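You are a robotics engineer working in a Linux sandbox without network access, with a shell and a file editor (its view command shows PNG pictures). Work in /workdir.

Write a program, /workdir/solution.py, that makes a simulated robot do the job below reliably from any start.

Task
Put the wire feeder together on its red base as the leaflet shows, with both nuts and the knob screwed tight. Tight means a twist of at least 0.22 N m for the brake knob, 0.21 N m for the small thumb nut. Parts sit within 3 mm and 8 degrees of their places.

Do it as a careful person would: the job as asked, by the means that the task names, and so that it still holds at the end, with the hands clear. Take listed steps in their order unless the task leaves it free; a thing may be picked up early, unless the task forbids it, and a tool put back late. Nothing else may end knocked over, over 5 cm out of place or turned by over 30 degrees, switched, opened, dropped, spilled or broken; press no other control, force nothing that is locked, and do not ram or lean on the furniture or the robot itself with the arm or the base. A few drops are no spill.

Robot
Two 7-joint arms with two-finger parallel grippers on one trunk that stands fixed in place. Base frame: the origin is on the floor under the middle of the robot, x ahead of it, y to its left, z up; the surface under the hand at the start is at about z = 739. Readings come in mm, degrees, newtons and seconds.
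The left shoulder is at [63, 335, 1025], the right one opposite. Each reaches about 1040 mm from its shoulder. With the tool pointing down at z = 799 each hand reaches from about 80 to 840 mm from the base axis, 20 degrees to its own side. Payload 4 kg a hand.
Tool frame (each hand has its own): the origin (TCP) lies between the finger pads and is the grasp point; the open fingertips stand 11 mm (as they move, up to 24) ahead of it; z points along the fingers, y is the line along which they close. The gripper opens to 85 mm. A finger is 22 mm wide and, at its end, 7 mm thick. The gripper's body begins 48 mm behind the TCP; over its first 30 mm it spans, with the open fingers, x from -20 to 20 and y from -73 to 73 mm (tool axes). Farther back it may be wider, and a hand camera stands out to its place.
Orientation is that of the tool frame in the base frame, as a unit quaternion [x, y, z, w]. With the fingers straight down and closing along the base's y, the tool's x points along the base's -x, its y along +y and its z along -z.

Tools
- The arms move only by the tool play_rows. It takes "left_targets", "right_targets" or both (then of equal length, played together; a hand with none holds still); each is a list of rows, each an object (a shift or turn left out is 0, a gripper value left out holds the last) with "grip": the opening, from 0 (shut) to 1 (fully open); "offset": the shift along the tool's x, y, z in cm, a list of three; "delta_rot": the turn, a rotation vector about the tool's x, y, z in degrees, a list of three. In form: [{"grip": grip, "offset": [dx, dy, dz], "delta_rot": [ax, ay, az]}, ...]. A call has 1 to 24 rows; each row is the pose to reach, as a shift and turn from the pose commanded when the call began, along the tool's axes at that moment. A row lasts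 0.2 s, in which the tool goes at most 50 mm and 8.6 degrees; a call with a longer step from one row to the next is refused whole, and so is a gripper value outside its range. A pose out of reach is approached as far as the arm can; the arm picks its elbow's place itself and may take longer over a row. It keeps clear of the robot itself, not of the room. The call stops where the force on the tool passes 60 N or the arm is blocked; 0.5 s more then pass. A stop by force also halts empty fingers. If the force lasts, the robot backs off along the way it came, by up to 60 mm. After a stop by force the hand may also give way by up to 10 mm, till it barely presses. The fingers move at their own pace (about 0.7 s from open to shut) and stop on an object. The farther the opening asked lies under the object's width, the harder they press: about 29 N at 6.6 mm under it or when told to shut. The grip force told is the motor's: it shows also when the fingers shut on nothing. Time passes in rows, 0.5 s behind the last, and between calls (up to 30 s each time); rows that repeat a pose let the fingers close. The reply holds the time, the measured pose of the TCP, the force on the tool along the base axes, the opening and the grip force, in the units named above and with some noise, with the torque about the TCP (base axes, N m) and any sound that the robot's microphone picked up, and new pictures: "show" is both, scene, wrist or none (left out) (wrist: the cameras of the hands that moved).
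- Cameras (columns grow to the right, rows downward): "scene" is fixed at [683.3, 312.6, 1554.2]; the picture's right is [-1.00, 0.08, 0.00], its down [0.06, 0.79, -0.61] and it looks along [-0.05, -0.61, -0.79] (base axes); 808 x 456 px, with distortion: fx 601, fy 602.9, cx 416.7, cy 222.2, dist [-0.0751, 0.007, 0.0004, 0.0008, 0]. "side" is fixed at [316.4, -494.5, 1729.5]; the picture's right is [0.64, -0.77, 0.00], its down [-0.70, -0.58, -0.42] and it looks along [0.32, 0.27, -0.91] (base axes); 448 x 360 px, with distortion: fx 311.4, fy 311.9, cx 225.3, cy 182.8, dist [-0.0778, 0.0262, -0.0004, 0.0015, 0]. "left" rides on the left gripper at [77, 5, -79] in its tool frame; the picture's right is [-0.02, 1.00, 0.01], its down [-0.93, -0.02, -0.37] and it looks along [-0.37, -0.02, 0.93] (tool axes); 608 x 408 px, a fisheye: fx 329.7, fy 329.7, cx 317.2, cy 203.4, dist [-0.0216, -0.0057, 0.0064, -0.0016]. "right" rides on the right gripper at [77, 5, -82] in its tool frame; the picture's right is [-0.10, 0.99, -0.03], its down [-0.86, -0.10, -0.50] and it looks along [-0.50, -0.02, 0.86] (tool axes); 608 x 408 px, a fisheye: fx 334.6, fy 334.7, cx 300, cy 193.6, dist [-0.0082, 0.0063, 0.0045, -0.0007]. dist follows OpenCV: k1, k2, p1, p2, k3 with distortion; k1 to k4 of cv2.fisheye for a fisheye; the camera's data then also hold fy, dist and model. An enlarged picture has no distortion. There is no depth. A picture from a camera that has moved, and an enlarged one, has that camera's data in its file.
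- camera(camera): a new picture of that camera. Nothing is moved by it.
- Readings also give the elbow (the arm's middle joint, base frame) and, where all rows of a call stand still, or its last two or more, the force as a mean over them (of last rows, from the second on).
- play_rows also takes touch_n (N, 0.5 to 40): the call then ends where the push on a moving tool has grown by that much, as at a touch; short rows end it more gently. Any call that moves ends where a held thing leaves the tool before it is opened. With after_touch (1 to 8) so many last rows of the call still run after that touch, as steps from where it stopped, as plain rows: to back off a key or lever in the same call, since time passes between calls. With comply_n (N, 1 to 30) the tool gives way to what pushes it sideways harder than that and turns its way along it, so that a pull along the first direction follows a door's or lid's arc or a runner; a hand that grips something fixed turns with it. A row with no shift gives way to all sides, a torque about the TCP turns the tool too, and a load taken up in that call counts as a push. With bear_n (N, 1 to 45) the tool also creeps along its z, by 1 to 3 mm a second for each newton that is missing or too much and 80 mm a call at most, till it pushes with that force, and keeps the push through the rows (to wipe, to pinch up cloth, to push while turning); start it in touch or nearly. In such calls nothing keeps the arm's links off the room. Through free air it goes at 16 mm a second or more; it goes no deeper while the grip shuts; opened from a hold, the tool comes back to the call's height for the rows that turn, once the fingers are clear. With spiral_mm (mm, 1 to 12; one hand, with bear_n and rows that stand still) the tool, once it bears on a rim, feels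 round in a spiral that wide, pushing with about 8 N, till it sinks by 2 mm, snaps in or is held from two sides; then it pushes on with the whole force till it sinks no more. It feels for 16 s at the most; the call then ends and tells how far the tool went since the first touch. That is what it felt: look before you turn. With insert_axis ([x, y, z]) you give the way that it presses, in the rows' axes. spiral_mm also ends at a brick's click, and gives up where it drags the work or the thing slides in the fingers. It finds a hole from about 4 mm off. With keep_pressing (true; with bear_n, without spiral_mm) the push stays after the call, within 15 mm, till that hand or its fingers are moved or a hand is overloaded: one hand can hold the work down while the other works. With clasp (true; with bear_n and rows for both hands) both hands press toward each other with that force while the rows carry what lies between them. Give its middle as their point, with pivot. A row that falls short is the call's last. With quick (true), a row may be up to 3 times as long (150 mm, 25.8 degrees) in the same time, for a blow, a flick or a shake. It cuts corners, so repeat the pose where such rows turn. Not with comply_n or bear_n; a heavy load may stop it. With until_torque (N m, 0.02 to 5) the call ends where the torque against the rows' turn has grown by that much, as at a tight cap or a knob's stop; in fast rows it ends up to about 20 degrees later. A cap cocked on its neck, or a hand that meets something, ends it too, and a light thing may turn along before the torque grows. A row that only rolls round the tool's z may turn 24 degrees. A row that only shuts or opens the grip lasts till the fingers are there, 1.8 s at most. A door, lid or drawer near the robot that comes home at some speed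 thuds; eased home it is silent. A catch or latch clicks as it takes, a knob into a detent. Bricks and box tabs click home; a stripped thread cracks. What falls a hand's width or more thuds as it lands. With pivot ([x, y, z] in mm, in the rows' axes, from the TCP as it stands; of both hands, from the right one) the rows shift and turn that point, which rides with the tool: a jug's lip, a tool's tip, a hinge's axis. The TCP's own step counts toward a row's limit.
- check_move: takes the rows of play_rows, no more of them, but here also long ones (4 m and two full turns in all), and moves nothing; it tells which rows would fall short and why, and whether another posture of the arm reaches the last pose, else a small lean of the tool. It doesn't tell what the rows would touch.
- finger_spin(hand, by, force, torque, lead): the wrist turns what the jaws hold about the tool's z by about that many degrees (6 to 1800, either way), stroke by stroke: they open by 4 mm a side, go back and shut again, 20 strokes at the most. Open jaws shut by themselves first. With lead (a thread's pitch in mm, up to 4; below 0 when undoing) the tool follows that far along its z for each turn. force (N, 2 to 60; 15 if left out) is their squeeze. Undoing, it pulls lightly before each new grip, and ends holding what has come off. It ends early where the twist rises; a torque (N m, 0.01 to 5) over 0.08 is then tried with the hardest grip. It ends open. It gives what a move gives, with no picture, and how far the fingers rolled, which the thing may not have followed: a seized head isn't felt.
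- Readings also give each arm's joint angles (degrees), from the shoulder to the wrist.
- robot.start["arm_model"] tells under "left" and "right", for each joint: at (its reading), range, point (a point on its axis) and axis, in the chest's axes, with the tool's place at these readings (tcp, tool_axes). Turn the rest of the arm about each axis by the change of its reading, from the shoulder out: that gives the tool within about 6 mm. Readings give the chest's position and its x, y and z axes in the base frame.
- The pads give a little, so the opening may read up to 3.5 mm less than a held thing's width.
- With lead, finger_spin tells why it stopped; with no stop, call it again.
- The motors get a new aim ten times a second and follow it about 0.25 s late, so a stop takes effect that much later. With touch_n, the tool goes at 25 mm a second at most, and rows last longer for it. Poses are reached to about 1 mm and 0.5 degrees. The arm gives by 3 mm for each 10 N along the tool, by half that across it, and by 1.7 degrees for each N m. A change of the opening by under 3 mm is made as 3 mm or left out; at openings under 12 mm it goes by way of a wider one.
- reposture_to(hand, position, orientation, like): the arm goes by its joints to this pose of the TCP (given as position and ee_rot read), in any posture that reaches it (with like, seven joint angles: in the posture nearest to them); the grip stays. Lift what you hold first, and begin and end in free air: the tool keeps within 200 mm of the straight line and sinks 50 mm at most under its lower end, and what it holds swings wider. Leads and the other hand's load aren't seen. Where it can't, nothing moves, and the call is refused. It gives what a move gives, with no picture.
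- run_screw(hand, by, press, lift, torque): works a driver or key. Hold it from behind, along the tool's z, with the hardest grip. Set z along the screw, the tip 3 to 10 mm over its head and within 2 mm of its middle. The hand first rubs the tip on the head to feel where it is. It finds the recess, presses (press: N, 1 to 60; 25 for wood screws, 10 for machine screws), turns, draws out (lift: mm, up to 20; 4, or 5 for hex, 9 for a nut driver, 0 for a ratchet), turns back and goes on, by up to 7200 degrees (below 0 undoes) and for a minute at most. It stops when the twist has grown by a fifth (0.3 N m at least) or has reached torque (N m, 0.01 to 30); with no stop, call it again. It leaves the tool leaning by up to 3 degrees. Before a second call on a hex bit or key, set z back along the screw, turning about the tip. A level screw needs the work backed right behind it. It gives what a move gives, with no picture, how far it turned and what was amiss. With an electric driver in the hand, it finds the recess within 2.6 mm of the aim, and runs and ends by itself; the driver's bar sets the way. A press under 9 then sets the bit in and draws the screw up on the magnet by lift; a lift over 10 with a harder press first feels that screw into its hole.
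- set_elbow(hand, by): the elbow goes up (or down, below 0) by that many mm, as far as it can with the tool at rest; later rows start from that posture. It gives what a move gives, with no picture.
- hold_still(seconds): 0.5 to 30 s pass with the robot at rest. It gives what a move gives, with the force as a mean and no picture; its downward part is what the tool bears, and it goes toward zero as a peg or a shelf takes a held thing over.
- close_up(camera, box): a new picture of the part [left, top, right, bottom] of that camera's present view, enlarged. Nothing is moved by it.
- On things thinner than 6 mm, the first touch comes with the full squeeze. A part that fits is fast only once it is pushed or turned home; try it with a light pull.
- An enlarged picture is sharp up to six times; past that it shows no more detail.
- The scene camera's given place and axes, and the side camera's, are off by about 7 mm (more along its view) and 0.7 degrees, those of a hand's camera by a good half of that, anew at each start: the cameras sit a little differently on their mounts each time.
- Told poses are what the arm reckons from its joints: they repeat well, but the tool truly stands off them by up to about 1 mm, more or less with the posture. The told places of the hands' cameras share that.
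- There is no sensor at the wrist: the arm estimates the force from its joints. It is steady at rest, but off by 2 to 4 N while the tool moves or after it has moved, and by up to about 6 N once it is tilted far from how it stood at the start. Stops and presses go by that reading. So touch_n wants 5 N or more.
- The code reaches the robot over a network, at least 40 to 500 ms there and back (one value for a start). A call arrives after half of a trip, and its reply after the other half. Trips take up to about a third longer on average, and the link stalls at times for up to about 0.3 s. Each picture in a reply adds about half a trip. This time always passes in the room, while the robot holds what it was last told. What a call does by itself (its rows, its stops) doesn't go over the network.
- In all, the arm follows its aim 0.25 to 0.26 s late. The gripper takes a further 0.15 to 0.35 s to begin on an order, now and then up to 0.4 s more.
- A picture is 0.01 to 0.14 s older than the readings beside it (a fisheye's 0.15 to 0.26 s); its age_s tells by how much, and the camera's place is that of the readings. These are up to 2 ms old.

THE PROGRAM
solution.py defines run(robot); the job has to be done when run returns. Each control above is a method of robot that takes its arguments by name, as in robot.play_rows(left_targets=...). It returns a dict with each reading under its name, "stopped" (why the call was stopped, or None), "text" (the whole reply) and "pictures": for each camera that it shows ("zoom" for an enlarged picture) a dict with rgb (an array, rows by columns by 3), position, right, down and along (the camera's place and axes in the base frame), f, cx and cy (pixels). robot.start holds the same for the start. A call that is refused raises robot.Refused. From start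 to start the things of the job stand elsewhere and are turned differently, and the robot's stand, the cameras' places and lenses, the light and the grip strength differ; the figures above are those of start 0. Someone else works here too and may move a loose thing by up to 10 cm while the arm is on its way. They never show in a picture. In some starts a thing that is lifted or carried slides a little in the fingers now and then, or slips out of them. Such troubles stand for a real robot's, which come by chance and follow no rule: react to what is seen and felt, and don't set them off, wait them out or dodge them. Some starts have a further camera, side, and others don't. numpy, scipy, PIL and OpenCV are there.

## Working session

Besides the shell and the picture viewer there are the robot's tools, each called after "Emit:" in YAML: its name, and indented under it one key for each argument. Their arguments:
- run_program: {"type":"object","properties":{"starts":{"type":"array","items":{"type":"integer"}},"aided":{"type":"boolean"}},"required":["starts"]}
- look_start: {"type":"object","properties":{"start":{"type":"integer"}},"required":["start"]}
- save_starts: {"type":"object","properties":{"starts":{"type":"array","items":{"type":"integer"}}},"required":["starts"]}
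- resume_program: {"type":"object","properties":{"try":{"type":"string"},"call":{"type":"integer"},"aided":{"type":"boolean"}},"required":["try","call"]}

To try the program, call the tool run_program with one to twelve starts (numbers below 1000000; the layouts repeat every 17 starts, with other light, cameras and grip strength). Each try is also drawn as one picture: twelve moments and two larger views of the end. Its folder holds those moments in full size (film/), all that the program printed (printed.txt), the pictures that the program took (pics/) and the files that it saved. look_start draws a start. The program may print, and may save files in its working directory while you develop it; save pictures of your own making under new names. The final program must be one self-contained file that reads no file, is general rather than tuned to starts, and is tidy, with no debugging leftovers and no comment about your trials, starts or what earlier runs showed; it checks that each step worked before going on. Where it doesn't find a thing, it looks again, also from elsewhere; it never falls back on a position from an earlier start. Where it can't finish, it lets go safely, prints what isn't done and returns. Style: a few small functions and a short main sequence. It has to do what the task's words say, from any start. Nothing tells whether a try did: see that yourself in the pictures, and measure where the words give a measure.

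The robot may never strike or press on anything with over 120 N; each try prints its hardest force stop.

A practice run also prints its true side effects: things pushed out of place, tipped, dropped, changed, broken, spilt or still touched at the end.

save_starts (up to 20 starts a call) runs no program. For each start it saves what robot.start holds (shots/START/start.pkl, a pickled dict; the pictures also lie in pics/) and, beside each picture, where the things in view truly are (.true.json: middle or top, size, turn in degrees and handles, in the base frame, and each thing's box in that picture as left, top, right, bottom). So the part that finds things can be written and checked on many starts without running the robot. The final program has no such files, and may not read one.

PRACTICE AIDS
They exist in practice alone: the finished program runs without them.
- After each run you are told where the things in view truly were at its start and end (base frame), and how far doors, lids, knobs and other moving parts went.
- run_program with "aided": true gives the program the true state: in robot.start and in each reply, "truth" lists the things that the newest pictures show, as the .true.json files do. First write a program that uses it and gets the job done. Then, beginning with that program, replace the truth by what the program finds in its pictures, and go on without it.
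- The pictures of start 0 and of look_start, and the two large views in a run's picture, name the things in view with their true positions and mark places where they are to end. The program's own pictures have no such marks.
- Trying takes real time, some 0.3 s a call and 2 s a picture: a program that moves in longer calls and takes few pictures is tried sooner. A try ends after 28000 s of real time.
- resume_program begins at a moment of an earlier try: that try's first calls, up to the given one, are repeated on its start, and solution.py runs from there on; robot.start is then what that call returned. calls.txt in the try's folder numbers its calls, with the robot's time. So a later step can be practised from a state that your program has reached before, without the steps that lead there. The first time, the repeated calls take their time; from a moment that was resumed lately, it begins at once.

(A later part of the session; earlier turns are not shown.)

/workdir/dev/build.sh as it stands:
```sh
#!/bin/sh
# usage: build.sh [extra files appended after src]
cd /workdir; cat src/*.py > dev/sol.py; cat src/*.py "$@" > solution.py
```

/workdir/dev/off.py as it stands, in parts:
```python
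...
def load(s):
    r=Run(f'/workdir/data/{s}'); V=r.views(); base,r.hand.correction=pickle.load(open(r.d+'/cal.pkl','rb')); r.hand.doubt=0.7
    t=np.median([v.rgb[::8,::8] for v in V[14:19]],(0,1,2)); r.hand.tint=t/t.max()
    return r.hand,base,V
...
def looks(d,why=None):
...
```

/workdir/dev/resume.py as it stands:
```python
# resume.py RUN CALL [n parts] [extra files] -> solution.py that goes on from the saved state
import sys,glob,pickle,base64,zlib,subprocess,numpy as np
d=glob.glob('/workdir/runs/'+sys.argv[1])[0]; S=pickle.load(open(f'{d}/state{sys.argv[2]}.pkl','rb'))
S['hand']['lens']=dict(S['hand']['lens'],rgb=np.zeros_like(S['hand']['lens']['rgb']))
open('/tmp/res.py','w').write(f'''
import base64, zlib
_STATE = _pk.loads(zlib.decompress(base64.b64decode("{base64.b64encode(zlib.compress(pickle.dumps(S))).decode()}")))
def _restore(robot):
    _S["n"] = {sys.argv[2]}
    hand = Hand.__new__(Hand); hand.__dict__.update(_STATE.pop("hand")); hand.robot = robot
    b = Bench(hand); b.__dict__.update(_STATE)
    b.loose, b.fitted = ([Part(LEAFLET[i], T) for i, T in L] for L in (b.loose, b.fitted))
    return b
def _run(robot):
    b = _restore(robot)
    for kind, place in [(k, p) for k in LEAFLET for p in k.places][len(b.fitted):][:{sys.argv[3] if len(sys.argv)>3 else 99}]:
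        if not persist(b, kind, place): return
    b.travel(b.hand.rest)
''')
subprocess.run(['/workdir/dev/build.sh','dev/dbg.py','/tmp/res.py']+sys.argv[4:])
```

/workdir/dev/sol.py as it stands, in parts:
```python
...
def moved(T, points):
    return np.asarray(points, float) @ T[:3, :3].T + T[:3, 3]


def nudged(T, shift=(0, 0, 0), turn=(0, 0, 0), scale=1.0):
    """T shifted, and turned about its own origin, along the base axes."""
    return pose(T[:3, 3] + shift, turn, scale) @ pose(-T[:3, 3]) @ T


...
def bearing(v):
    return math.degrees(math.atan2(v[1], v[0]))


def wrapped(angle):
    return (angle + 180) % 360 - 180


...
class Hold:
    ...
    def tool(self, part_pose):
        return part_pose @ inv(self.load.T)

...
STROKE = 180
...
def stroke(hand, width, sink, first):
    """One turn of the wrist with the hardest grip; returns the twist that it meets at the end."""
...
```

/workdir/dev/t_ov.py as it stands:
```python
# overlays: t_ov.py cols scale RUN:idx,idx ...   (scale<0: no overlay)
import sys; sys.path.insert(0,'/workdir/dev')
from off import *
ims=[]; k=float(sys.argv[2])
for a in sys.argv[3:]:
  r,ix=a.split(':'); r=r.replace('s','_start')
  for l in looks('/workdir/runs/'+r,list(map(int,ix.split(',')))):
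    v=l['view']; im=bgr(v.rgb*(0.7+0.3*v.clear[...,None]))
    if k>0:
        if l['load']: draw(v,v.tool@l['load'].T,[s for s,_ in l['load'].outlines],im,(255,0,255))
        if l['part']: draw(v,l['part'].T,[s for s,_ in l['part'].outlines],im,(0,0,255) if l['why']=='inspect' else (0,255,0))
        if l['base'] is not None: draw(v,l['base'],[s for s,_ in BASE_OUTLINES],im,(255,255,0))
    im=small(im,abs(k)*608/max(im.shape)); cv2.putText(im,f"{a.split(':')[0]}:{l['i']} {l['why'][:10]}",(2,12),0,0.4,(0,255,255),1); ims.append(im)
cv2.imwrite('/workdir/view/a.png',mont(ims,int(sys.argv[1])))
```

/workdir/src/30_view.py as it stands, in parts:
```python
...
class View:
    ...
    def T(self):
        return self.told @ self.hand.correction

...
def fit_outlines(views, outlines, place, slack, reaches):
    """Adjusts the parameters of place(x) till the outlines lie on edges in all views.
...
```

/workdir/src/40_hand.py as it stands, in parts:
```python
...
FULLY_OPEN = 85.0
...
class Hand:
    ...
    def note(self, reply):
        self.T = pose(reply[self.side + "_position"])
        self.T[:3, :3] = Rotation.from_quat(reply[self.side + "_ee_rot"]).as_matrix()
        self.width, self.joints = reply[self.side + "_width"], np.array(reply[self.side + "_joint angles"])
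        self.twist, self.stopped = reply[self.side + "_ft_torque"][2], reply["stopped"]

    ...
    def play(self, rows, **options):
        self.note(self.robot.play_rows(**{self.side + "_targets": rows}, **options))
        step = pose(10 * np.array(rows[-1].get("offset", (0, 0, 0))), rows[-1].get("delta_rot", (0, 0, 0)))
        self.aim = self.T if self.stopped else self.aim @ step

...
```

```bash
cd /workdir && python dev/t_ov.py 4 0.5 020s13:72 020s23:95,98 020s21:112 020s10:68,82 020s3:152 020s25:74; sed -n '/^c30[0-9] /p;/^c35[0-9] /p;/^c36[0-2] /p' runs/020_start3/log.txt | cut -c1-200; sed -n '/^c36[0-9] /p;/^c41[0-9] /p' runs/020_start10/log.txt | cut -c1-200;  sed -n '/^c6[0-9] /p;/^c11[0-9] /p' runs/020_start22/log.txt | cut -c1-200; grep -B1 -h "true load.*\(-3.71\|-1.94\|2.3\]\|180\)" runs/020*/log.txt
```

```text
c301 z71 height -0.82 sup [0.88 0.77]
c301 z71 ROLLER (37.25, 11.5)
c305 z72 inspect [654.64 -295.36] moved [-0.36 -0.36] up 1 sup [0.95 0.98] [0.5 0.08] [0.51] True
c305 z72 take tilt 0.0 open 14.0 q [3. 55. 0. 72. 0. 52. -0.]
c306 z72 .glide take off [0.36 0.56 0.1] rot [-0.22 -0.24 -0.13] F [-0.5, 1.5, -2.2] q3 0.1
c307 z72 .glide take off [-0.04 0.46 -0.31] rot [-0.23 -0.12 -0.13] F [-0.3, 0.5, -1.8] q3 0.1
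c308 z72 SETBACK the roller is not in the fingers [0.5 0.08] [0.51]
c309 z72 .glide level_to off [-0.22 0.12 0.8] rot [-0.23 -0.12 -0.16] F [-0.8, 0.5, -2.2] q3 0.0
c353 z86 survey base [571.6 -38.77 732.86] -7.67 1.0829 parts roller(772,88) roller(630,-201) roller(614,291) guide(734,229) guide(509,232) cover(784,-44) nut(747,-166) nut(600,242) ring(666,-148) spo
c353 z86 ROLLER (37.25, 11.5)
c357 z87 inspect [629.12 -201.74] moved [-0.88 -0.74] up 1 sup [0.97 0.98] [0.5 0.11] [0.49] [0.49] True
c357 z87 take tilt 0.0 open 14.0 q [13. 54. 0. 75. 0. 50. -0.]
c358 z87 .glide take off [0.18 0.04 -0.] rot [-0.14 0.22 -0.07] F [0.1, -0.2, 0.9] q3 -0.9
c359 z87 .glide take off [-0.02 0.04 0.39] rot [-0.14 0.22 -0.07] F [-0.2, 0.7, 0.9] q3 -0.9
c361 z87 .glide take off [0.28 0.04 0.29] rot [-0.14 0.22 -0.07] F [-0.5, 0.6, -2.4] q3 -1.0
c360 z82 take tilt 64.0 open 23.7 q [6. 66. 0. 101. -36. -53. 9.]
c361 z82 .glide take off [0.38 -0.18 -0.17] rot [0.12 0.05 -0.02] F [-2.1, -0.3, 0.4] q3 -1.3
c362 z82 .glide take off [-0.02 -0.28 0.02] rot [0.16 0.2 -0.02] F [-1.7, -0.4, -0.2] q3 -1.2
c363 z82 SETBACK the cover is not in the fingers [0.97 0.98 0.98] [0.93 0.02 0.02]
c364 z82 stop: play_rows stopped in row 4 (right hand): the held thing left the tool; the commanded pose is now the measured one [764.5 -403.7 781.3] [-1.2 0.1 -0.9]
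c364 z82 .glide level_to off [-0.02 0.32 -77.7] rot [-0.05 -0.01 0.02] F [-1.2, 0.1, -0.9] q3 -0.7
c412 z97 inspect [786.4 -409.14] moved [0.4 -0.87] up 1 sup [0.96 0.98 0.98] [0.93 0.02 0.02] True
c412 z97 take tilt 20.0 open 14.0 q [-3. 56. 0. 77. 10. 28. -23.]
c413 z97 .glide take off [-0.12 -0.67 0.06] rot [0.27 0.14 -0.25] F [0.5, -0.7, 0.4] q3 1.5
c414 z97 .glide take off [-0.62 -0.17 -0.24] rot [0.25 0.14 -0.13] F [0.2, -0.5, 1.3] q3 1.6
c416 z97 .glide take off [-0.22 0.43 -0.04] rot [0.25 0.14 -0.13] F [-0.5, -0.7, -0.3] q3 1.1
c416 z97 set_down [688.33 -320. 739.2] 1
c418 z97 .glide set_down off [0.24 -0.07 -0.14] rot [-0.01 0. 0.18] F [-0.5, -1.0, 0.2] q3 1.0
c419 z97 .glide set_down off [0.04 0.23 -0.04] rot [0.01 -0. 0.08] F [-0.4, -1.3, 0.6] q3 1.4
c60 z18 survey base [587.05 -120.97 734.01] -95.08 1.018 parts bush(697,89) bush(641,-428) bush(633,-363) bush(523,-316) bush(589,-437) roller(702,-333) roller(776,-98) roller(568,-489) roller(442,-12
c60 z18 BRASS BUSH (-2.75, 11.5)
c64 z19 inspect [523.47 -316.44] moved [0.47 -0.44] up 1 sup [0.87 0.81] [0.64] True
c64 z19 take tilt 0.0 open 14.0 q [2. 43. 0. 103. 0. 34. -0.]
c65 z19 .glide take off [0.13 0.44 -0.37] rot [-0. 0.11 0.04] F [0.2, -0.1, 1.8] q3 -0.2
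c66 z19 .glide take off [-0.07 -0.26 0.31] rot [-0. 0.11 0.04] F [0.7, 0.1, 1.4] q3 -0.1
c67 z19 SETBACK the brass bush is not in the fingers [0.87 0.81] [0.64]
c68 z19 .glide level_to off [-0.21 0.18 0.] rot [0. 0. 0.09] F [0.8, -0.1, -2.2] q3 -0.3
c112 z33 survey base [587.11 -120.95 734.01] -95.08 1.018 parts bush(697,89) bush(633,-363) bush(589,-437) bush(641,-428) bush(616,-318) roller(702,-333) roller(776,-98) roller(568,-490) roller(504,21
c112 z33 BRASS BUSH (-2.75, 11.5)
c116 z34 inspect [589.41 -436.82] moved [0.41 0.18] up 1 sup [0.93 0.9] [0.6] True
c116 z34 take tilt 0.0 open 14.0 q [-11. 50. 0. 86. 0. 44. -0.]
c117 z34 .glide take off [-0.01 0.02 -0.77] rot [0.03 0.34 -0.19] F [0.6, -0.1, 1.6] q3 -0.7
c118 z34 .glide take off [0.19 -0.28 0.21] rot [0.02 0.23 -0.19] F [0.2, 1.0, 2.0] q3 -0.6
c289 z68 load d [-2.75 0.03 0.] [0. 0. -0.] sup [0.5 0.79] w -0.5 None
c289 z68 .true load [0.61 0.03 -3.71] tilt 0
--
c291 z70 load d [-1.41 0.15 0.] [0. -0. -0.] sup [0.77 0.94] w -0.2 None
c291 z70 .true load [-0.17 0.24 -1.94] tilt 0
--
c445 z98 load d [1.44 0.24 0.] [0. -0. 0.] sup [0.72] w -0.2 None
c445 z98 .true load [-0.26 0.1 2.3] tilt 0
--
c270 z64 load d [-0.38 -0.15 0.] [0. 0. 0.] sup [1. 0.99] w -0.3 None
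c270 z64 .true load [-1.04 0.26 -0.35] tilt 180
```

View /workdir/view/a.png

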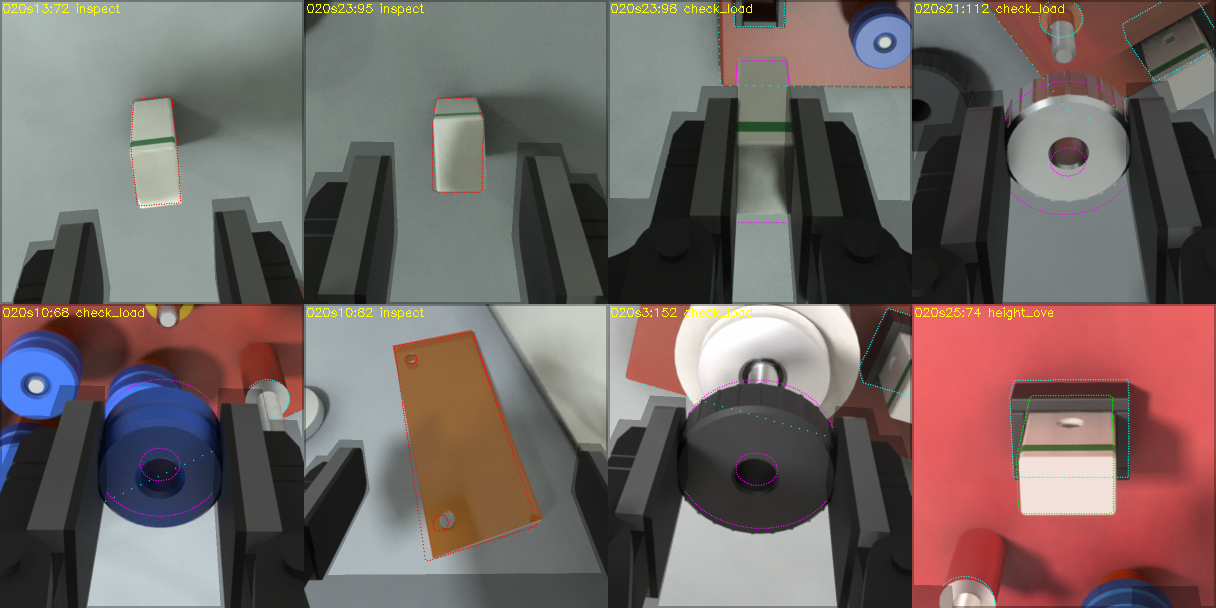

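```bash
cd /workdir && cat > dev/t_load.py <<'EOF'
import sys; sys.path.insert(0,'/workdir/dev')
from off import *
import collections
R=collections.defaultdict(list)
for d in sum((sorted(glob.glob('/workdir/runs/'+a)) for a in sys.argv[1:]),[]):
    for l in looks(d,'check_load'):
        v=l['view']; p=l['load']; f=lambda T:(inv(v.tool)@T-p.T)[:3,3]
        t=l['truth'] or []; t=t['things'] if isinstance(t,dict) else t
        tr=[moved(inv(v.tool),x['centre'])-p.T[:3,3] for x in t if x['name']!='feeder base']; tr=[x for x in tr if norm(x)<8]; tr=tr[0] if tr else np.full(3,np.nan)
        A,sa=fit_outlines([v],p.outlines,lambda x:v.tool@nudged(p.T,(x[0],x[1],0)),(3,.3),(32,16,8,5))
        B,sb=fit_outlines([v],p.outlines,lambda x:v.tool@nudged(p.T,(0,x[1],x[0])),(3,.3),(32,16,8,5))
        C,sc=fit_outlines([v],p.outlines,lambda x:v.tool@nudged(p.T,x),(3,.3,3),(32,16,8,5))
        D,sd=fit_outlines([v],p.outlines,lambda x:v.tool@nudged(p.T,x),(.1,.3,1),(32,16,8,5))
        row=[tr[0],tr[2],f(A)[0],f(B)[2],f(C)[0],f(C)[2],f(D)[0],f(D)[2],sa.mean(),sb.mean(),sc.mean(),sd.mean()]
        if abs(row[2])>1.2 or abs(row[3])>1.6: print(d[-11:],l['i'],p.kind.name,np.array(row))
        else: R[p.kind.name].append(row)
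print('true x z | A x | B z | C x z | D x z | supports')
for k,v in R.items(): print(f'{k:14s}',len(v),np.nanmean(v,0),np.nanstd(v,0)[:8],np.min(v,0)[-1].round(2))
EOF
python dev/t_load.py '020*' 2>/dev/null
```

```text
020_start10 68 roller [ 0.79 -3.7  -2.78 -3.16  0.53 -3.8   0.52 -3.79  0.56  0.96  0.96  0.96]
020_start21 70 roller [ 0.12 -1.87 -1.42 -1.61  0.01 -1.62  0.   -1.62  0.76  0.97  0.97  0.97]
020_start21 112 thumb nut [   nan    nan   2.12   3.58 -19.01  24.63 -19.02  24.65   0.3    0.82   0.63   0.64]
020_start23 98 wire guide [-0.37  2.07  1.41  2.44  0.34  2.01  0.33  2.02  0.73  0.98  0.99  0.99]
/020_start3 152 brake knob [  nan   nan -1.77 -1.69  0.17 -1.9   0.15 -1.87  0.75  0.99  0.99  0.99]
true x z | A x | B z | C x z | D x z | supports
brass bush     40 [ 0.47 -0.23 -0.04 -0.06  0.36 -0.47  0.34 -0.45  0.97  0.98  0.97  0.97] [0.58 0.61 0.34 0.41 0.32 0.3  0.31 0.3 ] 0.94
roller         38 [ 0.57 -0.12  0.1   0.11  0.33 -0.28  0.32 -0.27  0.97  0.97  0.97  0.97] [0.68 0.61 0.35 0.43 0.31 0.32 0.3  0.31] 0.91
wire guide     15 [0.51 0.03 0.2  0.26 0.01 0.27 0.02 0.26 0.99 0.99 0.99 0.99] [0.45 0.72 0.26 0.3  0.37 0.36 0.35 0.36] 0.96
cover          8 [  nan   nan -0.04 -0.66  0.19 -0.8   0.19 -0.79  0.77  0.93  0.89  0.89] [ nan  nan 0.5  0.55 0.57 0.5  0.57 0.5 ] 0.72
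thumb nut      17 [  nan   nan -0.17 -0.23  0.04 -0.26  0.02 -0.24  0.84  0.88  0.92  0.92] [ nan  nan 0.36 0.49 0.6  1.09 0.59 1.07] 0.82
cork ring      8 [ 0.64 -0.06  0.07  0.04  0.16 -0.13  0.15 -0.13  0.99  0.99  0.99  0.99] [0.24 0.63 0.13 0.19 0.15 0.25 0.15 0.24] 0.97
spool          8 [ 0.63  0.15  0.39  0.29  0.51 -0.07  0.5  -0.06  0.97  0.97  0.97  0.98] [0.57 0.63 0.54 0.41 0.24 0.4  0.24 0.4 ] 0.95
pressure ring  8 [ 0.63 -0.11  0.12  0.15  0.07  0.07  0.07  0.07  0.96  0.97  0.96  0.96] [0.24 0.62 0.28 0.37 0.24 0.3  0.23 0.31] 0.93
brake knob     7 [  nan   nan  0.09  0.11  0.43 -0.36  0.41 -0.34  0.94  0.96  0.98  0.98] [ nan  nan 0.29 0.38 0.29 0.5  0.29 0.51] 0.94
```

```bash
cd /workdir
python - <<'EOF'
import sys; sys.path.insert(0,'/workdir/dev')
from off import *
for d in ('020_start25','020_start21'):
  L=pickle.load(open(f'/workdir/runs/{d}/looks.pkl','rb'))
  for i,l in enumerate(L):
    if l['why']=='height_over_seat' and l['part'][0] in (4,8):
        t=l['truth']; t=t['things'] if isinstance(t,dict) else t
        print(d,i,len(t),[(x['name'],x['centre'],x['yaw']) for x in t if 'nut' in x['name'] or 'knob' in x['name']], {x['name'] for x in t})
EOF
grep -A42 "THUMB NUT (-14" runs/020_start25/log.txt | cut -c1-170; ls runs/020_start25/*.pkl
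```

```text
020_start25 89 16 [] {'wide pressure ring', 'brass bush', 'feeder base', 'wire guide', 'grooved roller', 'feed spool', 'cork brake ring'}
020_start25 94 16 [] {'wide pressure ring', 'brass bush', 'feeder base', 'wire guide', 'grooved roller', 'feed spool', 'cork brake ring'}
020_start25 114 16 [] {'wide pressure ring', 'brass bush', 'feeder base', 'wire guide', 'grooved roller', 'feed spool', 'cork brake ring'}
020_start21 109 16 [] {'wide pressure ring', 'brass bush', 'feeder base', 'wire guide', 'grooved roller', 'feed spool', 'cork brake ring'}
020_start21 133 16 [] {'wide pressure ring', 'brass bush', 'feeder base', 'wire guide', 'grooved roller', 'feed spool', 'cork brake ring'}
020_start21 154 16 [] {'wide pressure ring', 'brass bush', 'feeder base', 'wire guide', 'grooved roller', 'feed spool', 'cork brake ring'}
c347 z84 THUMB NUT (-14.75, -22.0)
c351 z85 inspect [641.98 -311.68] moved [-0.02 0.32] up 1 sup [0.89 0.71] [0.55 0.09] [0.31] [0.48] [0.01 0.8] True
c351 z85 take tilt 0.0 open 14.0 q [2. 54. 0. 76. 0. 51. -0.]
c352 z85 .glide take off [-0.38 0.48 -0.15] rot [0.11 0.35 -0.08] F [1.7, -0.1, 0.6] q3 0.7
c353 z85 .glide take off [0.12 0.28 -0.28] rot [0.11 0.35 -0.08] F [1.4, 0.0, 0.5] q3 0.7
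c355 z85 .glide take off [-0.08 0.08 0.42] rot [0.11 0.23 -0.08] F [0.3, 1.6, 0.8] q3 0.7
c358 z86 base d [-0.14 0.25] 0.05 sup [0.96 0.5 0.5 0.5 0.5] True
c360 z87 load d [-0.28 0.23 0.] [-0. -0. 0.] sup [0.99 0.86] w -0.4 None
c361 z87 .glide put_on off [0.43 -0.59 0.15] rot [0.09 0.07 -0.04] F [1.8, 1.3, 0.8] q3 0.0
c362 z87 stop: play_rows stopped in row 8 (right hand): the force on the tool changed by as much as was asked; the commanded pose now lies on the row's line, as far along
c362 z87 .glide level_to off [0.3 -0.63 5.12] rot [-0.07 0.09 -0.09] F [1.7, 0.3, 1.0] q3 0.0
c362 z87 put_on: over seat 5.12
c363 z87 stroke 0.0 z 810.3 F [-0.5, 1.3, 0.9] w 25.5 q [53. 57.7 68.1 97.3 -57.9 67.5 -77.1]
c364 z87 stroke -0.05 z 810.4 F [-0.6, -0.5, 0.8] w 25.5 q [53. 57.6 68.2 97.6 -58.2 67.4 -76.9]
c365 z87 stroke 0.01 z 809.5 F [1.0, -1.1, -0.2] w 25.5 q [53. 57.7 68.1 97.5 -58.1 67.4 -77.2]
c366 z87 stroke -0.09 z 809.2 F [0.8, -0.2, 0.5] w 25.5 q [53. 57.7 68. 97.7 -58.2 67.3 -76.8]
c367 z87 stroke 0.06 z 808.4 F [0.2, -0.9, 0.6] w 25.5 q [52.9 57.7 67.8 97.4 -57.9 67.2 -77.4]
c368 z87 stroke -0.01 z 808.1 F [1.4, 0.4, 1.0] w 25.5 q [53. 57.8 67.9 97.5 -58.1 67.2 -77.3]
c369 z87 stroke -0.05 z 807.3 F [0.1, 3.0, 0.7] w 25.5 q [52.8 57.7 67.4 97.5 -57.9 67. -77.1]
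c370 z87 stroke -0.01 z 807.1 F [-3.0, 0.1, -0.1] w 25.5 q [53. 57.9 67.8 97.5 -58.2 67.1 -77.5]
c371 z87 stroke 0.02 z 806.5 F [-1.2, 1.8, 0.5] w 25.5 q [52.8 57.9 67.5 97.5 -58. 67. -77.3]
c372 z87 stroke 0.07 z 806.4 F [1.1, 3.5, 0.6] w 25.9 q [52.8 57.7 67.2 97.5 -58. 66.8 -77.]
c373 z87 stroke 0.08 z 807.5 F [-1.9, 3.4, 4.3] w 25.9 q [52.9 57.7 67.8 97.9 -58.7 67. -76.4]
c374 z87 stroke 0.13 z 807.4 F [-0.6, 2.6, 3.6] w 25.9 q [53. 57.8 67.9 97.8 -58.7 67.2 -76.5]
c375 z87 stroke 0.18 z 807.4 F [-2.3, 0.8, 0.4] w 25.9 q [53. 58. 67.9 97.4 -58.4 67.4 -77.]
c376 z87 stroke 0.1 z 807.4 F [-0.9, 3.6, 1.4] w 25.9 q [52.9 57.9 67.8 97.6 -58.5 67.3 -76.7]
c377 z87 stroke 0.11 z 807.4 F [-0.6, 2.6, 1.5] w 25.9 q [53. 57.8 67.6 97.5 -58.1 67. -77.1]
c378 z87 stroke 0.01 z 807.3 F [-2.3, 2.0, 2.7] w 25.9 q [52.9 57.7 67.6 97.7 -58.3 66.9 -76.7]
c379 z87 stroke 0.14 z 807.5 F [-1.2, 0.5, 2.7] w 25.5 q [52.8 57.7 67.4 97.5 -58.1 67. -77.]
c381 z87 .glide let_go off [-0.39 0.51 0.5] rot [0.13 -0.19 0.16] F [0.7, 1.0, 0.3] q3 69.8
c383 z88 base d [-0.94 1.49] -0.06 sup [0.98 0.83 0.58 0.5 0.5] True
c385 z89 height -0.19 sup [0.88 0.96]
c385 z89 THUMB NUT (89.25, -22.0)
c391 z90 inspect [618.28 -27.63] moved [0.28 0.37] up 1 sup [0.94 0.67] [0.45 0.43] [0.38] [0.36] [0.2 0.88] True
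c391 z90 take tilt 0.0 open 14.0 q [28. 60. 0. 61. 0. 59. -0.]
c392 z90 .glide take off [0.12 0.03 0.15] rot [-0.03 0.11 -0.06] F [0.3, 1.3, 1.3] q3 -1.7
c393 z90 .glide take off [-0.38 -0.17 -0.18] rot [-0.03 0.11 -0.06] F [0.9, 1.2, 1.9] q3 -1.7
c395 z90 .glide take off [0.02 -0.37 0.22] rot [0. 0. -0.06] F [0.8, 1.1, -0.8] q3 -0.1
c398 z91 base d [0.32 -0.57] -0.05 sup [0.96 0.95 0.58 0.5 0.5] True
c400 z92 load d [-0.58 0.37 0.] [-0. 0. -0.] sup [0.98 0.86] w -0.0 None
c401 z92 .glide put_on off [-0.08 0.22 0.05] rot [0.1 0.05 -0.27] F [0.3, 0.6, 0.7] q3 -0.1
c402 z92 stop: play_rows stopped in row 8 (right hand): the force on the tool changed by as much as was asked; the commanded pose now lies on the row's line, as far along
c402 z92 .glide level_to off [-0.17 -0.94 4.72] rot [0.1 0.05 -0.32] F [0.7, -0.4, 1.9] q3 -0.1
runs/020_start25/cal.pkl
runs/020_start25/looks.pkl
runs/020_start25/start.pkl
runs/020_start25/state102.pkl
runs/020_start25/state123.pkl
runs/020_start25/state144.pkl
runs/020_start25/state165.pkl
runs/020_start25/state199.pkl
runs/020_start25/state220.pkl
runs/020_start25/state242.pkl
runs/020_start25/state264.pkl
runs/020_start25/state285.pkl
runs/020_start25/state306.pkl
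runs/020_start25/state326.pkl
runs/020_start25/state347.pkl
runs/020_start25/state385.pkl
runs/020_start25/state424.pkl
runs/020_start25/state449.pkl
runs/020_start25/state472.pkl
runs/020_start25/state497.pkl
runs/020_start25/state60.pkl
runs/020_start25/state81.pkl
```

```bash
cd /workdir && cat > /tmp/x1.py <<'EOF'
def _yaw(hand, name, cams=("right",)):
    for c in cams:
        try: rep = hand.robot.camera(camera=c)
        except Exception: pass
    t = rep["truth"]; t = t["things"] if isinstance(t, dict) else t
    near = [x for x in t if name in x["name"] and norm(np.array(x["centre"][:2]) - hand.T[:2, 3]) < 8]
    b = [x for x in t if "base" in x["name"]]
    return (near[0]["yaw"] if near else (len(t), [x["name"] for x in t][-3:])), b[0]["yaw"]
def screw_down(bench, home):
    hand, kind = bench.hand, bench.hold.load.kind
    name = kind.name.split()[-1]; w = bench.hold.width
    lead = kind.pitch * STROKE / 360
    hy = lambda: round(bearing(hand.T[:, 0]))
    print(name, "begin", _yaw(hand, name, ("scene", "side", "left", "right")), hy())
    for number in range(math.ceil((hand.T[2, 3] - home) / lead) - 3):
        stroke(hand, w, np.clip(hand.aim[2, 3] - home, 0, lead), number == 0)
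    print("after", _yaw(hand, name), hy())
    slips = 0; last = _yaw(hand, name)[0]
    for s in range(6):
        hand.play([{"grip": (w + 8) / FULLY_OPEN}] + [{"delta_rot": [0, 0, -STROKE * k / 9]} for k in range(1, 10)] + [{"grip": 0, "delta_rot": [0, 0, -STROKE]}])
        row = []
        for k in range(12):
            hand.play([{"delta_rot": [0, 0, 15], "offset": [0, 0, 0.01 * (k % 3 == 0)]}])
            t0 = hand.twist; y = _yaw(hand, name)[0]
            row.append(f"{wrapped(last - y):.0f}/{t0:.2f}"); slips += abs(wrapped(last - y)) < 4; last = y
        print(" ".join(row))
        if slips > 6: break
    for s in range(4):
        stroke(hand, w, 0, False); print("stroke", hand.twist, _yaw(hand, name))
    for k in (dict(force=60, torque=2), dict(force=60, torque=2)):
        rep = hand.robot.finger_spin(hand="right", by=180, lead=kind.pitch, **k); hand.note(rep); hand.aim = hand.T
        print("spin", rep["stopped"], [l for l in rep["text"].splitlines() if "roll" in l or "N m" in l][:2], _yaw(hand, name))
EOF
python dev/resume.py 020_start25 347 1 /tmp/x1.py
```

```text
(no output)
```

Emit:
resume_program:
  try: "020_start25"
  call: 347
  aided: true

```text
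start 25: the program ran to its end; ended at 835 s after 123 calls; force stops 0; side effects: none; picture: runs/021_start25/film.png
truly, at the start (base frame, mm): feeder base middle [553.0, -213.0, 772.0], turned -94.0 degrees; cork brake ring middle [560.0, -13.0, 741.0], turned -86.0 degrees; feed spool middle [451.0, -279.0, 751.0], turned -155.0 degrees; wide pressure ring middle [661.0, -210.0, 741.0], turned -18.0 degrees; brass bush middle [725.0, -205.0, 741.0], turned -96.0 degrees; grooved roller middle [719.0, -133.0, 742.0], turned -95.0 degrees; brass bush middle [750.0, -321.0, 741.0], turned -106.0 degrees; grooved roller middle [353.0, -519.0, 742.0], turned 114.0 degrees; brass bush middle [447.0, -507.0, 741.0], turned 89.0 degrees; grooved roller middle [378.0, 142.0, 742.0], turned 30.0 degrees; brass bush middle [736.0, -103.0, 741.0], turned -163.0 degrees; grooved roller middle [423.0, -380.0, 742.0], turned -24.0 degrees; brass bush middle [509.0, -532.0, 741.0], turned -46.0 degrees; grooved roller middle [664.0, 12.0, 742.0], turned 70.0 degrees; wire guide middle [698.0, -83.0, 753.0], turned -108.0 degrees; wire guide middle [687.0, -329.0, 753.0], turned -4.0 degrees
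truly, at the end (base frame, mm): feeder base middle [552.0, -213.0, 772.0], turned -94.0 degrees; cork brake ring middle [560.0, -13.0, 741.0], turned -86.0 degrees; feed spool middle [451.0, -279.0, 751.0], turned -155.0 degrees; wide pressure ring middle [661.0, -210.0, 741.0], turned -18.0 degrees; wire guide middle [545.0, -334.0, 763.0], turned -94.0 degrees; wire guide middle [556.0, -166.0, 763.0], turned 87.0 degrees; roller cover middle [546.0, -250.0, 773.0], turned -94.0 degrees; brake knob middle [455.0, -22.0, 743.0], turned -15.0 degrees; small thumb nut middle [618.0, -27.0, 743.0], turned -179.0 degrees; small thumb nut middle [531.0, -197.0, 784.0], turned 87.0 degrees; long stem bead middle [554.0, 388.0, 747.0], turned -62.0 degrees; flower foot middle [602.0, 494.0, 811.0], turned -130.0 degrees
nut begin (85.0, -94.0) 71
after (85.0, -94.0) -109
16/0.00 15/-0.04 15/0.02 14/-0.01 16/0.07 15/0.07 15/-0.03 14/0.04 16/0.05 15/0.04 14/0.00 15/-0.04
16/-0.06 14/-0.01 15/0.08 15/0.12 15/0.03 15/0.02 15/-0.08 15/-0.04 15/-0.12 15/-0.03 15/0.22 6/0.21
1/0.16 0/0.04 0/0.15 0/0.20 0/-0.02 0/0.09 1/0.25 0/0.09 0/0.15 0/0.22 0/0.01 1/0.04
stroke 0.12 (91.0, -94.0)
stroke 0.06 (90.0, -94.0)
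stroke 0.01 (90.0, -94.0)
stroke 0.05 (89.0, -94.0)
spin None ['fingers rolled: 180.0'] (88.0, -94.0)
spin None ['fingers rolled: 180.0'] (87.0, -94.0)
fitted 14 calls 470 time 834.5
```

```bash
cd /workdir && tail -12 runs/021_start25/calls.txt | cut -c1-120; cat > /tmp/x2.py <<'EOF'
import numpy as np
def run(robot):
    R = robot
    P = lambda rows, **k: R.play_rows(right_targets=rows, **k)
    print(robot.start["right_joint angles"], robot.start["right_position"], robot.start["right_gripper_force"])
    q7 = lambda rep: rep["right_joint angles"][6]
    def yaw():
        t = R.camera(camera="right")["truth"]; t = t["things"] if isinstance(t, dict) else t
        return [x["yaw"] for x in t if "nut" in x["name"] and x["centre"][2] > 770]
    rep = P([{"grip": 0.4}] + [{"delta_rot": [0, 0, -20 * k]} for k in range(1, 7)]); q0 = q7(rep)
    for grip, ths in ((0.4, (0.05, 0.1, 0.15, 0.2, 0.25, 0.3)), (0, (0.2, 0.25, 0.3, 0.35, 0.4, 0.45, 0.5, 0.6))):
        for th in ths:
            out = []
            for n in range(8):
                P([{"grip": grip}])
                rep = P([{"delta_rot": [0, 0, 4 * k]} for k in range(1, 11)], until_torque=th)
                d = abs(q7(rep) - q0); out.append(f"{d:.0f}" if rep["stopped"] else "-")
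                if rep["stopped"] and n == 0 and th == ths[0]: print(rep["stopped"])
                P([{"grip": 0.4}] + [{"delta_rot": [0, 0, -round(d * k / 3, 1)]} for k in (1, 2, 3)])
            print(grip, th, " ".join(out), yaw())
    P([{"grip": 0.4}, {"offset": [0, 0, -0.3]}]); rep = P([{"grip": 0}]); z0 = rep["right_position"][2]
    out = []
    for k in range(14):
        rep = P([{"offset": [0, 0, 0.1]}]); out.append(f"{z0 - rep['right_position'][2]:.1f}/{rep['right_wrist_force'][2]:.0f}")
    print(" ".join(out), rep["right_gripper_force"])
    P([{"grip": 0.4, "offset": [0, 0, -1]}, {"offset": [0, 0, -4]}])
EOF
cp /tmp/x2.py solution.py
```

```text
459 773.6 s camera
460 792.3 s finger_spin
461 792.5 s camera
462 820.1 s finger_spin
463 820.3 s camera
464 821.7 s play_rows
465 823.2 s play_rows
466 824.3 s hold_still
467 824.5 s close_up
468 825.8 s hold_still
469 826.0 s close_up
470 834.5 s reposture_to
```

Emit:
resume_program:
  try: "021_start25"
  call: 459
  aided: true

```text
start 25: the program ran to its end; ended at 1451 s after 368 calls; force stops 0; side effects: none; picture: runs/022_start25/film.png
truly, at the start (base frame, mm): feeder base middle [553.0, -213.0, 772.0], turned -94.0 degrees; cork brake ring middle [560.0, -13.0, 741.0], turned -86.0 degrees; feed spool middle [451.0, -279.0, 751.0], turned -155.0 degrees; wide pressure ring middle [661.0, -210.0, 741.0], turned -18.0 degrees; brass bush middle [725.0, -205.0, 741.0], turned -96.0 degrees; grooved roller middle [719.0, -133.0, 742.0], turned -95.0 degrees; brass bush middle [750.0, -321.0, 741.0], turned -106.0 degrees; grooved roller middle [353.0, -519.0, 742.0], turned 114.0 degrees; brass bush middle [447.0, -507.0, 741.0], turned 89.0 degrees; grooved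 roller middle [378.0, 142.0, 742.0], turned 30.0 degrees; brass bush middle [736.0, -103.0, 741.0], turned -163.0 degrees; grooved roller middle [423.0, -380.0, 742.0], turned -24.0 degrees; brass bush middle [509.0, -532.0, 741.0], turned -46.0 degrees; grooved roller middle [664.0, 12.0, 742.0], turned 70.0 degrees; wire guide middle [698.0, -83.0, 753.0], turned -108.0 degrees; wire guide middle [687.0, -329.0, 753.0], turned -4.0 degrees
truly, at the end (base frame, mm): feeder base middle [552.0, -212.0, 772.0], turned -94.0 degrees; cork brake ring middle [560.0, -13.0, 741.0], turned -86.0 degrees; feed spool middle [451.0, -279.0, 751.0], turned -155.0 degrees; wide pressure ring middle [661.0, -210.0, 741.0], turned -18.0 degrees; wire guide middle [545.0, -333.0, 763.0], turned -94.0 degrees; wire guide middle [556.0, -166.0, 763.0], turned 86.0 degrees; roller cover middle [546.0, -250.0, 773.0], turned -94.0 degrees; brake knob middle [455.0, -22.0, 743.0], turned -15.0 degrees; small thumb nut middle [618.0, -27.0, 743.0], turned -179.0 degrees; small thumb nut middle [531.0, -196.0, 784.0], turned 72.0 degrees; feeder leaflet middle [887.0, -230.0, 876.0], turned -94.0 degrees; large petal middle [572.0, 134.0, 756.0], turned -92.0 degrees; large petal middle [614.0, 133.0, 756.0], turned -92.0 degrees; large petal middle [656.0, 131.0, 756.0], turned -92.0 degrees; petal stand middle [678.0, 158.0, 744.0], turned -92.0 degrees; large petal middle [698.0, 130.0, 756.0], turned -92.0 degrees
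[52.1, 56.6, 65.8, 97.7, -57.1, 65.6, -77.5] [531.3, -196.5, 807.2] 26.9
0.4 0.05 - - 35 - 15 4 - 12 [89.0]
0.4 0.1 - - - - - - - - [89.0]
0.4 0.15 - 20 - 23 - - - - [89.0]
0.4 0.2 - - - - - - - - [89.0]
0.4 0.25 - - - - - - - - [89.0]
0.4 0.3 - - - - - - - - [89.0]
stopped in row 3 (right hand): the torque grew by the amount asked; the commanded pose is now the measured one
0 0.2 14 4 7 16 6 2 2 2 [89.0]
0 0.25 - - 14 - - 13 17 33 [86.0]
0 0.3 31 - 14 - - - - - [83.0]
0 0.35 - - - 37 38 - - - [79.0]
0 0.4 - - - - 39 - 24 - [77.0]
0 0.45 - - - - - - - - [75.0]
0 0.5 - - - - - - - - [73.0]
0 0.6 - - - - - - - - [72.0]
0.0/7 0.0/8 0.0/10 0.0/12 0.1/14 0.1/16 0.1/18 0.1/20 0.1/22 0.1/23 0.1/25 0.1/27 0.1/29 0.1/31 16.5
```

```bash
cd /workdir
sed -n '362,460p' runs/021_start25/calls.txt | awk '{printf "%s:%s ", $1, substr($4,1,3)}'
```

```text
362:pla 363:cam 364:cam 365:cam 366:cam 367:pla 368:pla 369:pla 370:pla 371:pla 372:pla 373:pla 374:pla 375:cam 376:cam 377:pla 378:pla 379:cam 380:pla 381:cam 382:pla 383:cam 384:pla 385:cam 386:pla 387:cam 388:pla 389:cam 390:pla 391:cam 392:pla 393:cam 394:pla 395:cam 396:pla 397:cam 398:pla 399:cam 400:pla 401:cam 402:pla 403:pla 404:cam 405:pla 406:cam 407:pla 408:cam 409:pla 410:cam 411:pla 412:cam 413:pla 414:cam 415:pla 416:cam 417:pla 418:cam 419:pla 420:cam 421:pla 422:cam 423:pla 424:cam 425:pla 426:cam 427:pla 428:pla 429:cam 430:pla 431:cam 432:pla 433:cam 434:pla 435:cam 436:pla 437:cam 438:pla 439:cam 440:pla 441:cam 442:pla 443:cam 444:pla 445:cam 446:pla 447:cam 448:pla 449:cam 450:pla 451:cam 452:pla 453:cam 454:pla 455:cam 456:pla 457:cam 458:pla 459:cam 460:fin 
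```

```bash
cd /workdir && cat > solution.py <<'EOF'
import numpy as np
np.set_printoptions(suppress=True, linewidth=220, precision=2)
def run(robot):
    R = robot
    P = lambda rows, **k: R.play_rows(right_targets=rows, **k)
    def yaw():
        t = R.camera(camera="right")["truth"]; t = t["things"] if isinstance(t, dict) else t
        return [x["yaw"] for x in t if "nut" in x["name"] and x["centre"][2] > 770][0]
    y0 = yaw(); print(y0)
    for n in (10, 12, 14):
        A = []; Y = []; B = []
        for c in range(14):
            A.append([P([{"delta_rot": [0, 0, 3]}])["right_ft_torque"][2] for k in range(n)])
            y = yaw(); Y.append(y0 - y)
            B.append(P([{"delta_rot": [0, 0, -3]}])["right_ft_torque"][2])
            for _ in range(3):
                d = y0 - yaw()
                if abs(d) < 1: break
                P([{"delta_rot": [0, 0, -round(d * k / 3, 1)]} for k in (1, 2, 3)])
        print(np.mean(A, 0), "back", np.mean(B).round(2), Y)
    P([{"grip": 0.4}, {"offset": [0, 0, -4]}])
EOF
```

```text
(no output)
```

Emit:
resume_program:
  try: "021_start25"
  call: 420
  aided: true

```text
start 25: the program ran to its end; ended at 1349 s after 772 calls; force stops 0; side effects: none; picture: runs/023_start25/film.png
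truly, at the start (base frame, mm): feeder base middle [553.0, -213.0, 772.0], turned -94.0 degrees; cork brake ring middle [560.0, -13.0, 741.0], turned -86.0 degrees; feed spool middle [451.0, -279.0, 751.0], turned -155.0 degrees; wide pressure ring middle [661.0, -210.0, 741.0], turned -18.0 degrees; brass bush middle [725.0, -205.0, 741.0], turned -96.0 degrees; grooved roller middle [719.0, -133.0, 742.0], turned -95.0 degrees; brass bush middle [750.0, -321.0, 741.0], turned -106.0 degrees; grooved roller middle [353.0, -519.0, 742.0], turned 114.0 degrees; brass bush middle [447.0, -507.0, 741.0], turned 89.0 degrees; grooved roller middle [378.0, 142.0, 742.0], turned 30.0 degrees; brass bush middle [736.0, -103.0, 741.0], turned -163.0 degrees; grooved roller middle [423.0, -380.0, 742.0], turned -24.0 degrees; brass bush middle [509.0, -532.0, 741.0], turned -46.0 degrees; grooved roller middle [664.0, 12.0, 742.0], turned 70.0 degrees; wire guide middle [698.0, -83.0, 753.0], turned -108.0 degrees; wire guide middle [687.0, -329.0, 753.0], turned -4.0 degrees
truly, at the end (base frame, mm): feeder base middle [552.0, -213.0, 772.0], turned -94.0 degrees; cork brake ring middle [560.0, -13.0, 741.0], turned -86.0 degrees; feed spool middle [451.0, -279.0, 751.0], turned -155.0 degrees; wide pressure ring middle [661.0, -210.0, 741.0], turned -18.0 degrees; wire guide middle [545.0, -334.0, 763.0], turned -94.0 degrees; wire guide middle [556.0, -166.0, 763.0], turned 86.0 degrees; roller cover middle [545.0, -250.0, 773.0], turned -94.0 degrees; brake knob middle [455.0, -22.0, 743.0], turned -15.0 degrees; small thumb nut middle [618.0, -27.0, 743.0], turned -179.0 degrees; small thumb nut middle [531.0, -197.0, 784.0], turned 130.0 degrees; feeder leaflet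 middle [887.0, -230.0, 876.0], turned -94.0 degrees; large petal middle [572.0, 134.0, 756.0], turned -92.0 degrees; large petal middle [614.0, 133.0, 756.0], turned -92.0 degrees; large petal middle [656.0, 131.0, 756.0], turned -92.0 degrees; petal stand middle [678.0, 158.0, 744.0], turned -92.0 degrees; large petal middle [698.0, 130.0, 756.0], turned -92.0 degrees
130.0
[ 0.02 -0.01  0.02 -0.    0.04  0.03  0.06  0.1   0.15  0.15] back -0.12 [29.0, 29.0, 29.0, 30.0, 29.0, 30.0, 29.0, 29.0, 29.0, 29.0, 29.0, 29.0, 29.0, 29.0]
[0.04 0.02 0.06 0.06 0.06 0.07 0.14 0.12 0.19 0.19 0.21 0.26] back -0.1 [33.0, 33.0, 33.0, 33.0, 33.0, 33.0, 33.0, 33.0, 33.0, 33.0, 33.0, 33.0, 32.0, 33.0]
[0.06 0.05 0.08 0.07 0.07 0.1  0.13 0.16 0.19 0.22 0.24 0.26 0.24 0.2 ] back -0.08 [34.0, 34.0, 34.0, 34.0, 35.0, 35.0, 34.0, 35.0, 35.0, 35.0, 35.0, 35.0, 35.0, 35.0]
```

```bash
cd /workdir && cat > solution.py <<'EOF'
import numpy as np
np.set_printoptions(suppress=True, linewidth=220, precision=2)
def run(robot):
    R = robot
    P = lambda rows, **k: R.play_rows(right_targets=rows, **k)
    def yaw():
        t = R.camera(camera="right")["truth"]; t = t["things"] if isinstance(t, dict) else t
        return [x["yaw"] for x in t if "nut" in x["name"] and x["centre"][2] > 770][0]
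    rot = lambda a, n, z=0: [{"delta_rot": [0, 0, round(a * k / n, 1)], "offset": [0, 0, z]} for k in range(1, n + 1)]
    P([{"grip": 0.4}] + rot(-90, 5))
    y = yaw(); print(y)
    V = dict(fast=(0, 0, 40, 2), slow=(0, 0, 20, 20), push=(0, 0.6, 30, 5), pull=(0, -0.3, 30, 5), deep=(0.3, 0, 30, 5), high=(-0.4, 0, 30, 5))
    for rnd in range(2):
        for name, (dz, push, a, n) in V.items():
            T = []; F = []
            P([{"offset": [0, 0, dz]}])
            for _ in range(5):
                rep = P([{"grip": 0}, {"offset": [0, 0, push]}] + rot(a, n, push)); T.append(rep["right_ft_torque"][2]); F.append(rep["right_wrist_force"] + [rep["right_gripper_force"], rep["right_width"]])
                P([{"grip": 0.4, "offset": [0, 0, -push]}, {"grip": 0.41, "offset": [0, 0, -push]}, {"offset": [0, 0, -push]}, {"offset": [0, 0, -push]}] + rot(-a, 2, -push))
            P([{"offset": [0, 0, -dz]}])
            y1 = yaw(); print(name, y - y1, np.array(T), np.mean(F, 0)); y = y1
    P([{"grip": 0.4}, {"offset": [0, 0, -4]}])
EOF
```

```text
(no output)
```

Emit:
resume_program:
  try: "021_start25"
  call: 426
  aided: true

```text
start 25: the program ran to its end; ended at 1084 s after 159 calls; force stops 0; side effects: none; picture: runs/024_start25/film.png
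truly, at the start (base frame, mm): feeder base middle [553.0, -213.0, 772.0], turned -94.0 degrees; cork brake ring middle [560.0, -13.0, 741.0], turned -86.0 degrees; feed spool middle [451.0, -279.0, 751.0], turned -155.0 degrees; wide pressure ring middle [661.0, -210.0, 741.0], turned -18.0 degrees; brass bush middle [725.0, -205.0, 741.0], turned -96.0 degrees; grooved roller middle [719.0, -133.0, 742.0], turned -95.0 degrees; brass bush middle [750.0, -321.0, 741.0], turned -106.0 degrees; grooved roller middle [353.0, -519.0, 742.0], turned 114.0 degrees; brass bush middle [447.0, -507.0, 741.0], turned 89.0 degrees; grooved roller middle [378.0, 142.0, 742.0], turned 30.0 degrees; brass bush middle [736.0, -103.0, 741.0], turned -163.0 degrees; grooved roller middle [423.0, -380.0, 742.0], turned -24.0 degrees; brass bush middle [509.0, -532.0, 741.0], turned -46.0 degrees; grooved roller middle [664.0, 12.0, 742.0], turned 70.0 degrees; wire guide middle [698.0, -83.0, 753.0], turned -108.0 degrees; wire guide middle [687.0, -329.0, 753.0], turned -4.0 degrees
truly, at the end (base frame, mm): feeder base middle [552.0, -213.0, 772.0], turned -94.0 degrees; cork brake ring middle [560.0, -13.0, 741.0], turned -86.0 degrees; feed spool middle [451.0, -279.0, 751.0], turned -155.0 degrees; wide pressure ring middle [661.0, -210.0, 741.0], turned -18.0 degrees; wire guide middle [545.0, -334.0, 763.0], turned -94.0 degrees; wire guide middle [556.0, -166.0, 763.0], turned 86.0 degrees; roller cover middle [546.0, -250.0, 773.0], turned -94.0 degrees; brake knob middle [455.0, -22.0, 743.0], turned -15.0 degrees; small thumb nut middle [618.0, -27.0, 743.0], turned -179.0 degrees; small thumb nut middle [531.0, -197.0, 784.0], turned 75.0 degrees; feeder leaflet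 middle [887.0, -230.0, 876.0], turned -94.0 degrees; large petal middle [572.0, 134.0, 756.0], turned -92.0 degrees; large petal middle [614.0, 133.0, 756.0], turned -92.0 degrees; large petal middle [656.0, 131.0, 756.0], turned -92.0 degrees; petal stand middle [678.0, 158.0, 744.0], turned -92.0 degrees; large petal middle [698.0, 130.0, 756.0], turned -92.0 degrees
94.0
fast 2.0 [0.12 0.12 0.08 0.24 0.11] [ 0.64  1.72  0.84 26.62 25.5 ]
slow 5.0 [0.09 0.26 0.2  0.26 0.15] [ 0.52  0.96  0.58 26.72 25.5 ]
push 1.0 [0.28 0.2  0.34 0.34 0.24] [-0.44 -1.08  4.74 26.88 25.9 ]
pull 2.0 [0.09 0.11 0.12 0.12 0.21] [ 0.6   0.52 -2.92 26.74 25.9 ]
deep 1.0 [0.14 0.12 0.05 0.14 0.35] [ 1.22  1.58  1.   26.8  25.66]
high 2.0 [0.16 0.18 0.27 0.13 0.07] [ 0.78  0.66  1.16 27.04 25.66]
fast 1.0 [ 0.11 -0.03  0.05  0.26  0.19] [ 0.52  2.6   1.08 26.94 25.9 ]
slow 2.0 [0.14 0.19 0.23 0.16 0.13] [ 1.16  0.76 -0.08 26.44 25.58]
push 0.0 [0.3  0.35 0.33 0.27 0.33] [ 0.98 -0.96  4.16 26.6  25.5 ]
pull 1.0 [0.25 0.16 0.16 0.08 0.25] [ 0.7   0.06 -2.68 26.66 25.5 ]
deep 1.0 [0.28 0.19 0.06 0.17 0.3 ] [ 0.76  0.16  1.48 26.8  25.38]
high 1.0 [0.2  0.21 0.24 0.12 0.25] [ 1.34  0.74  0.78 26.8  25.38]
```

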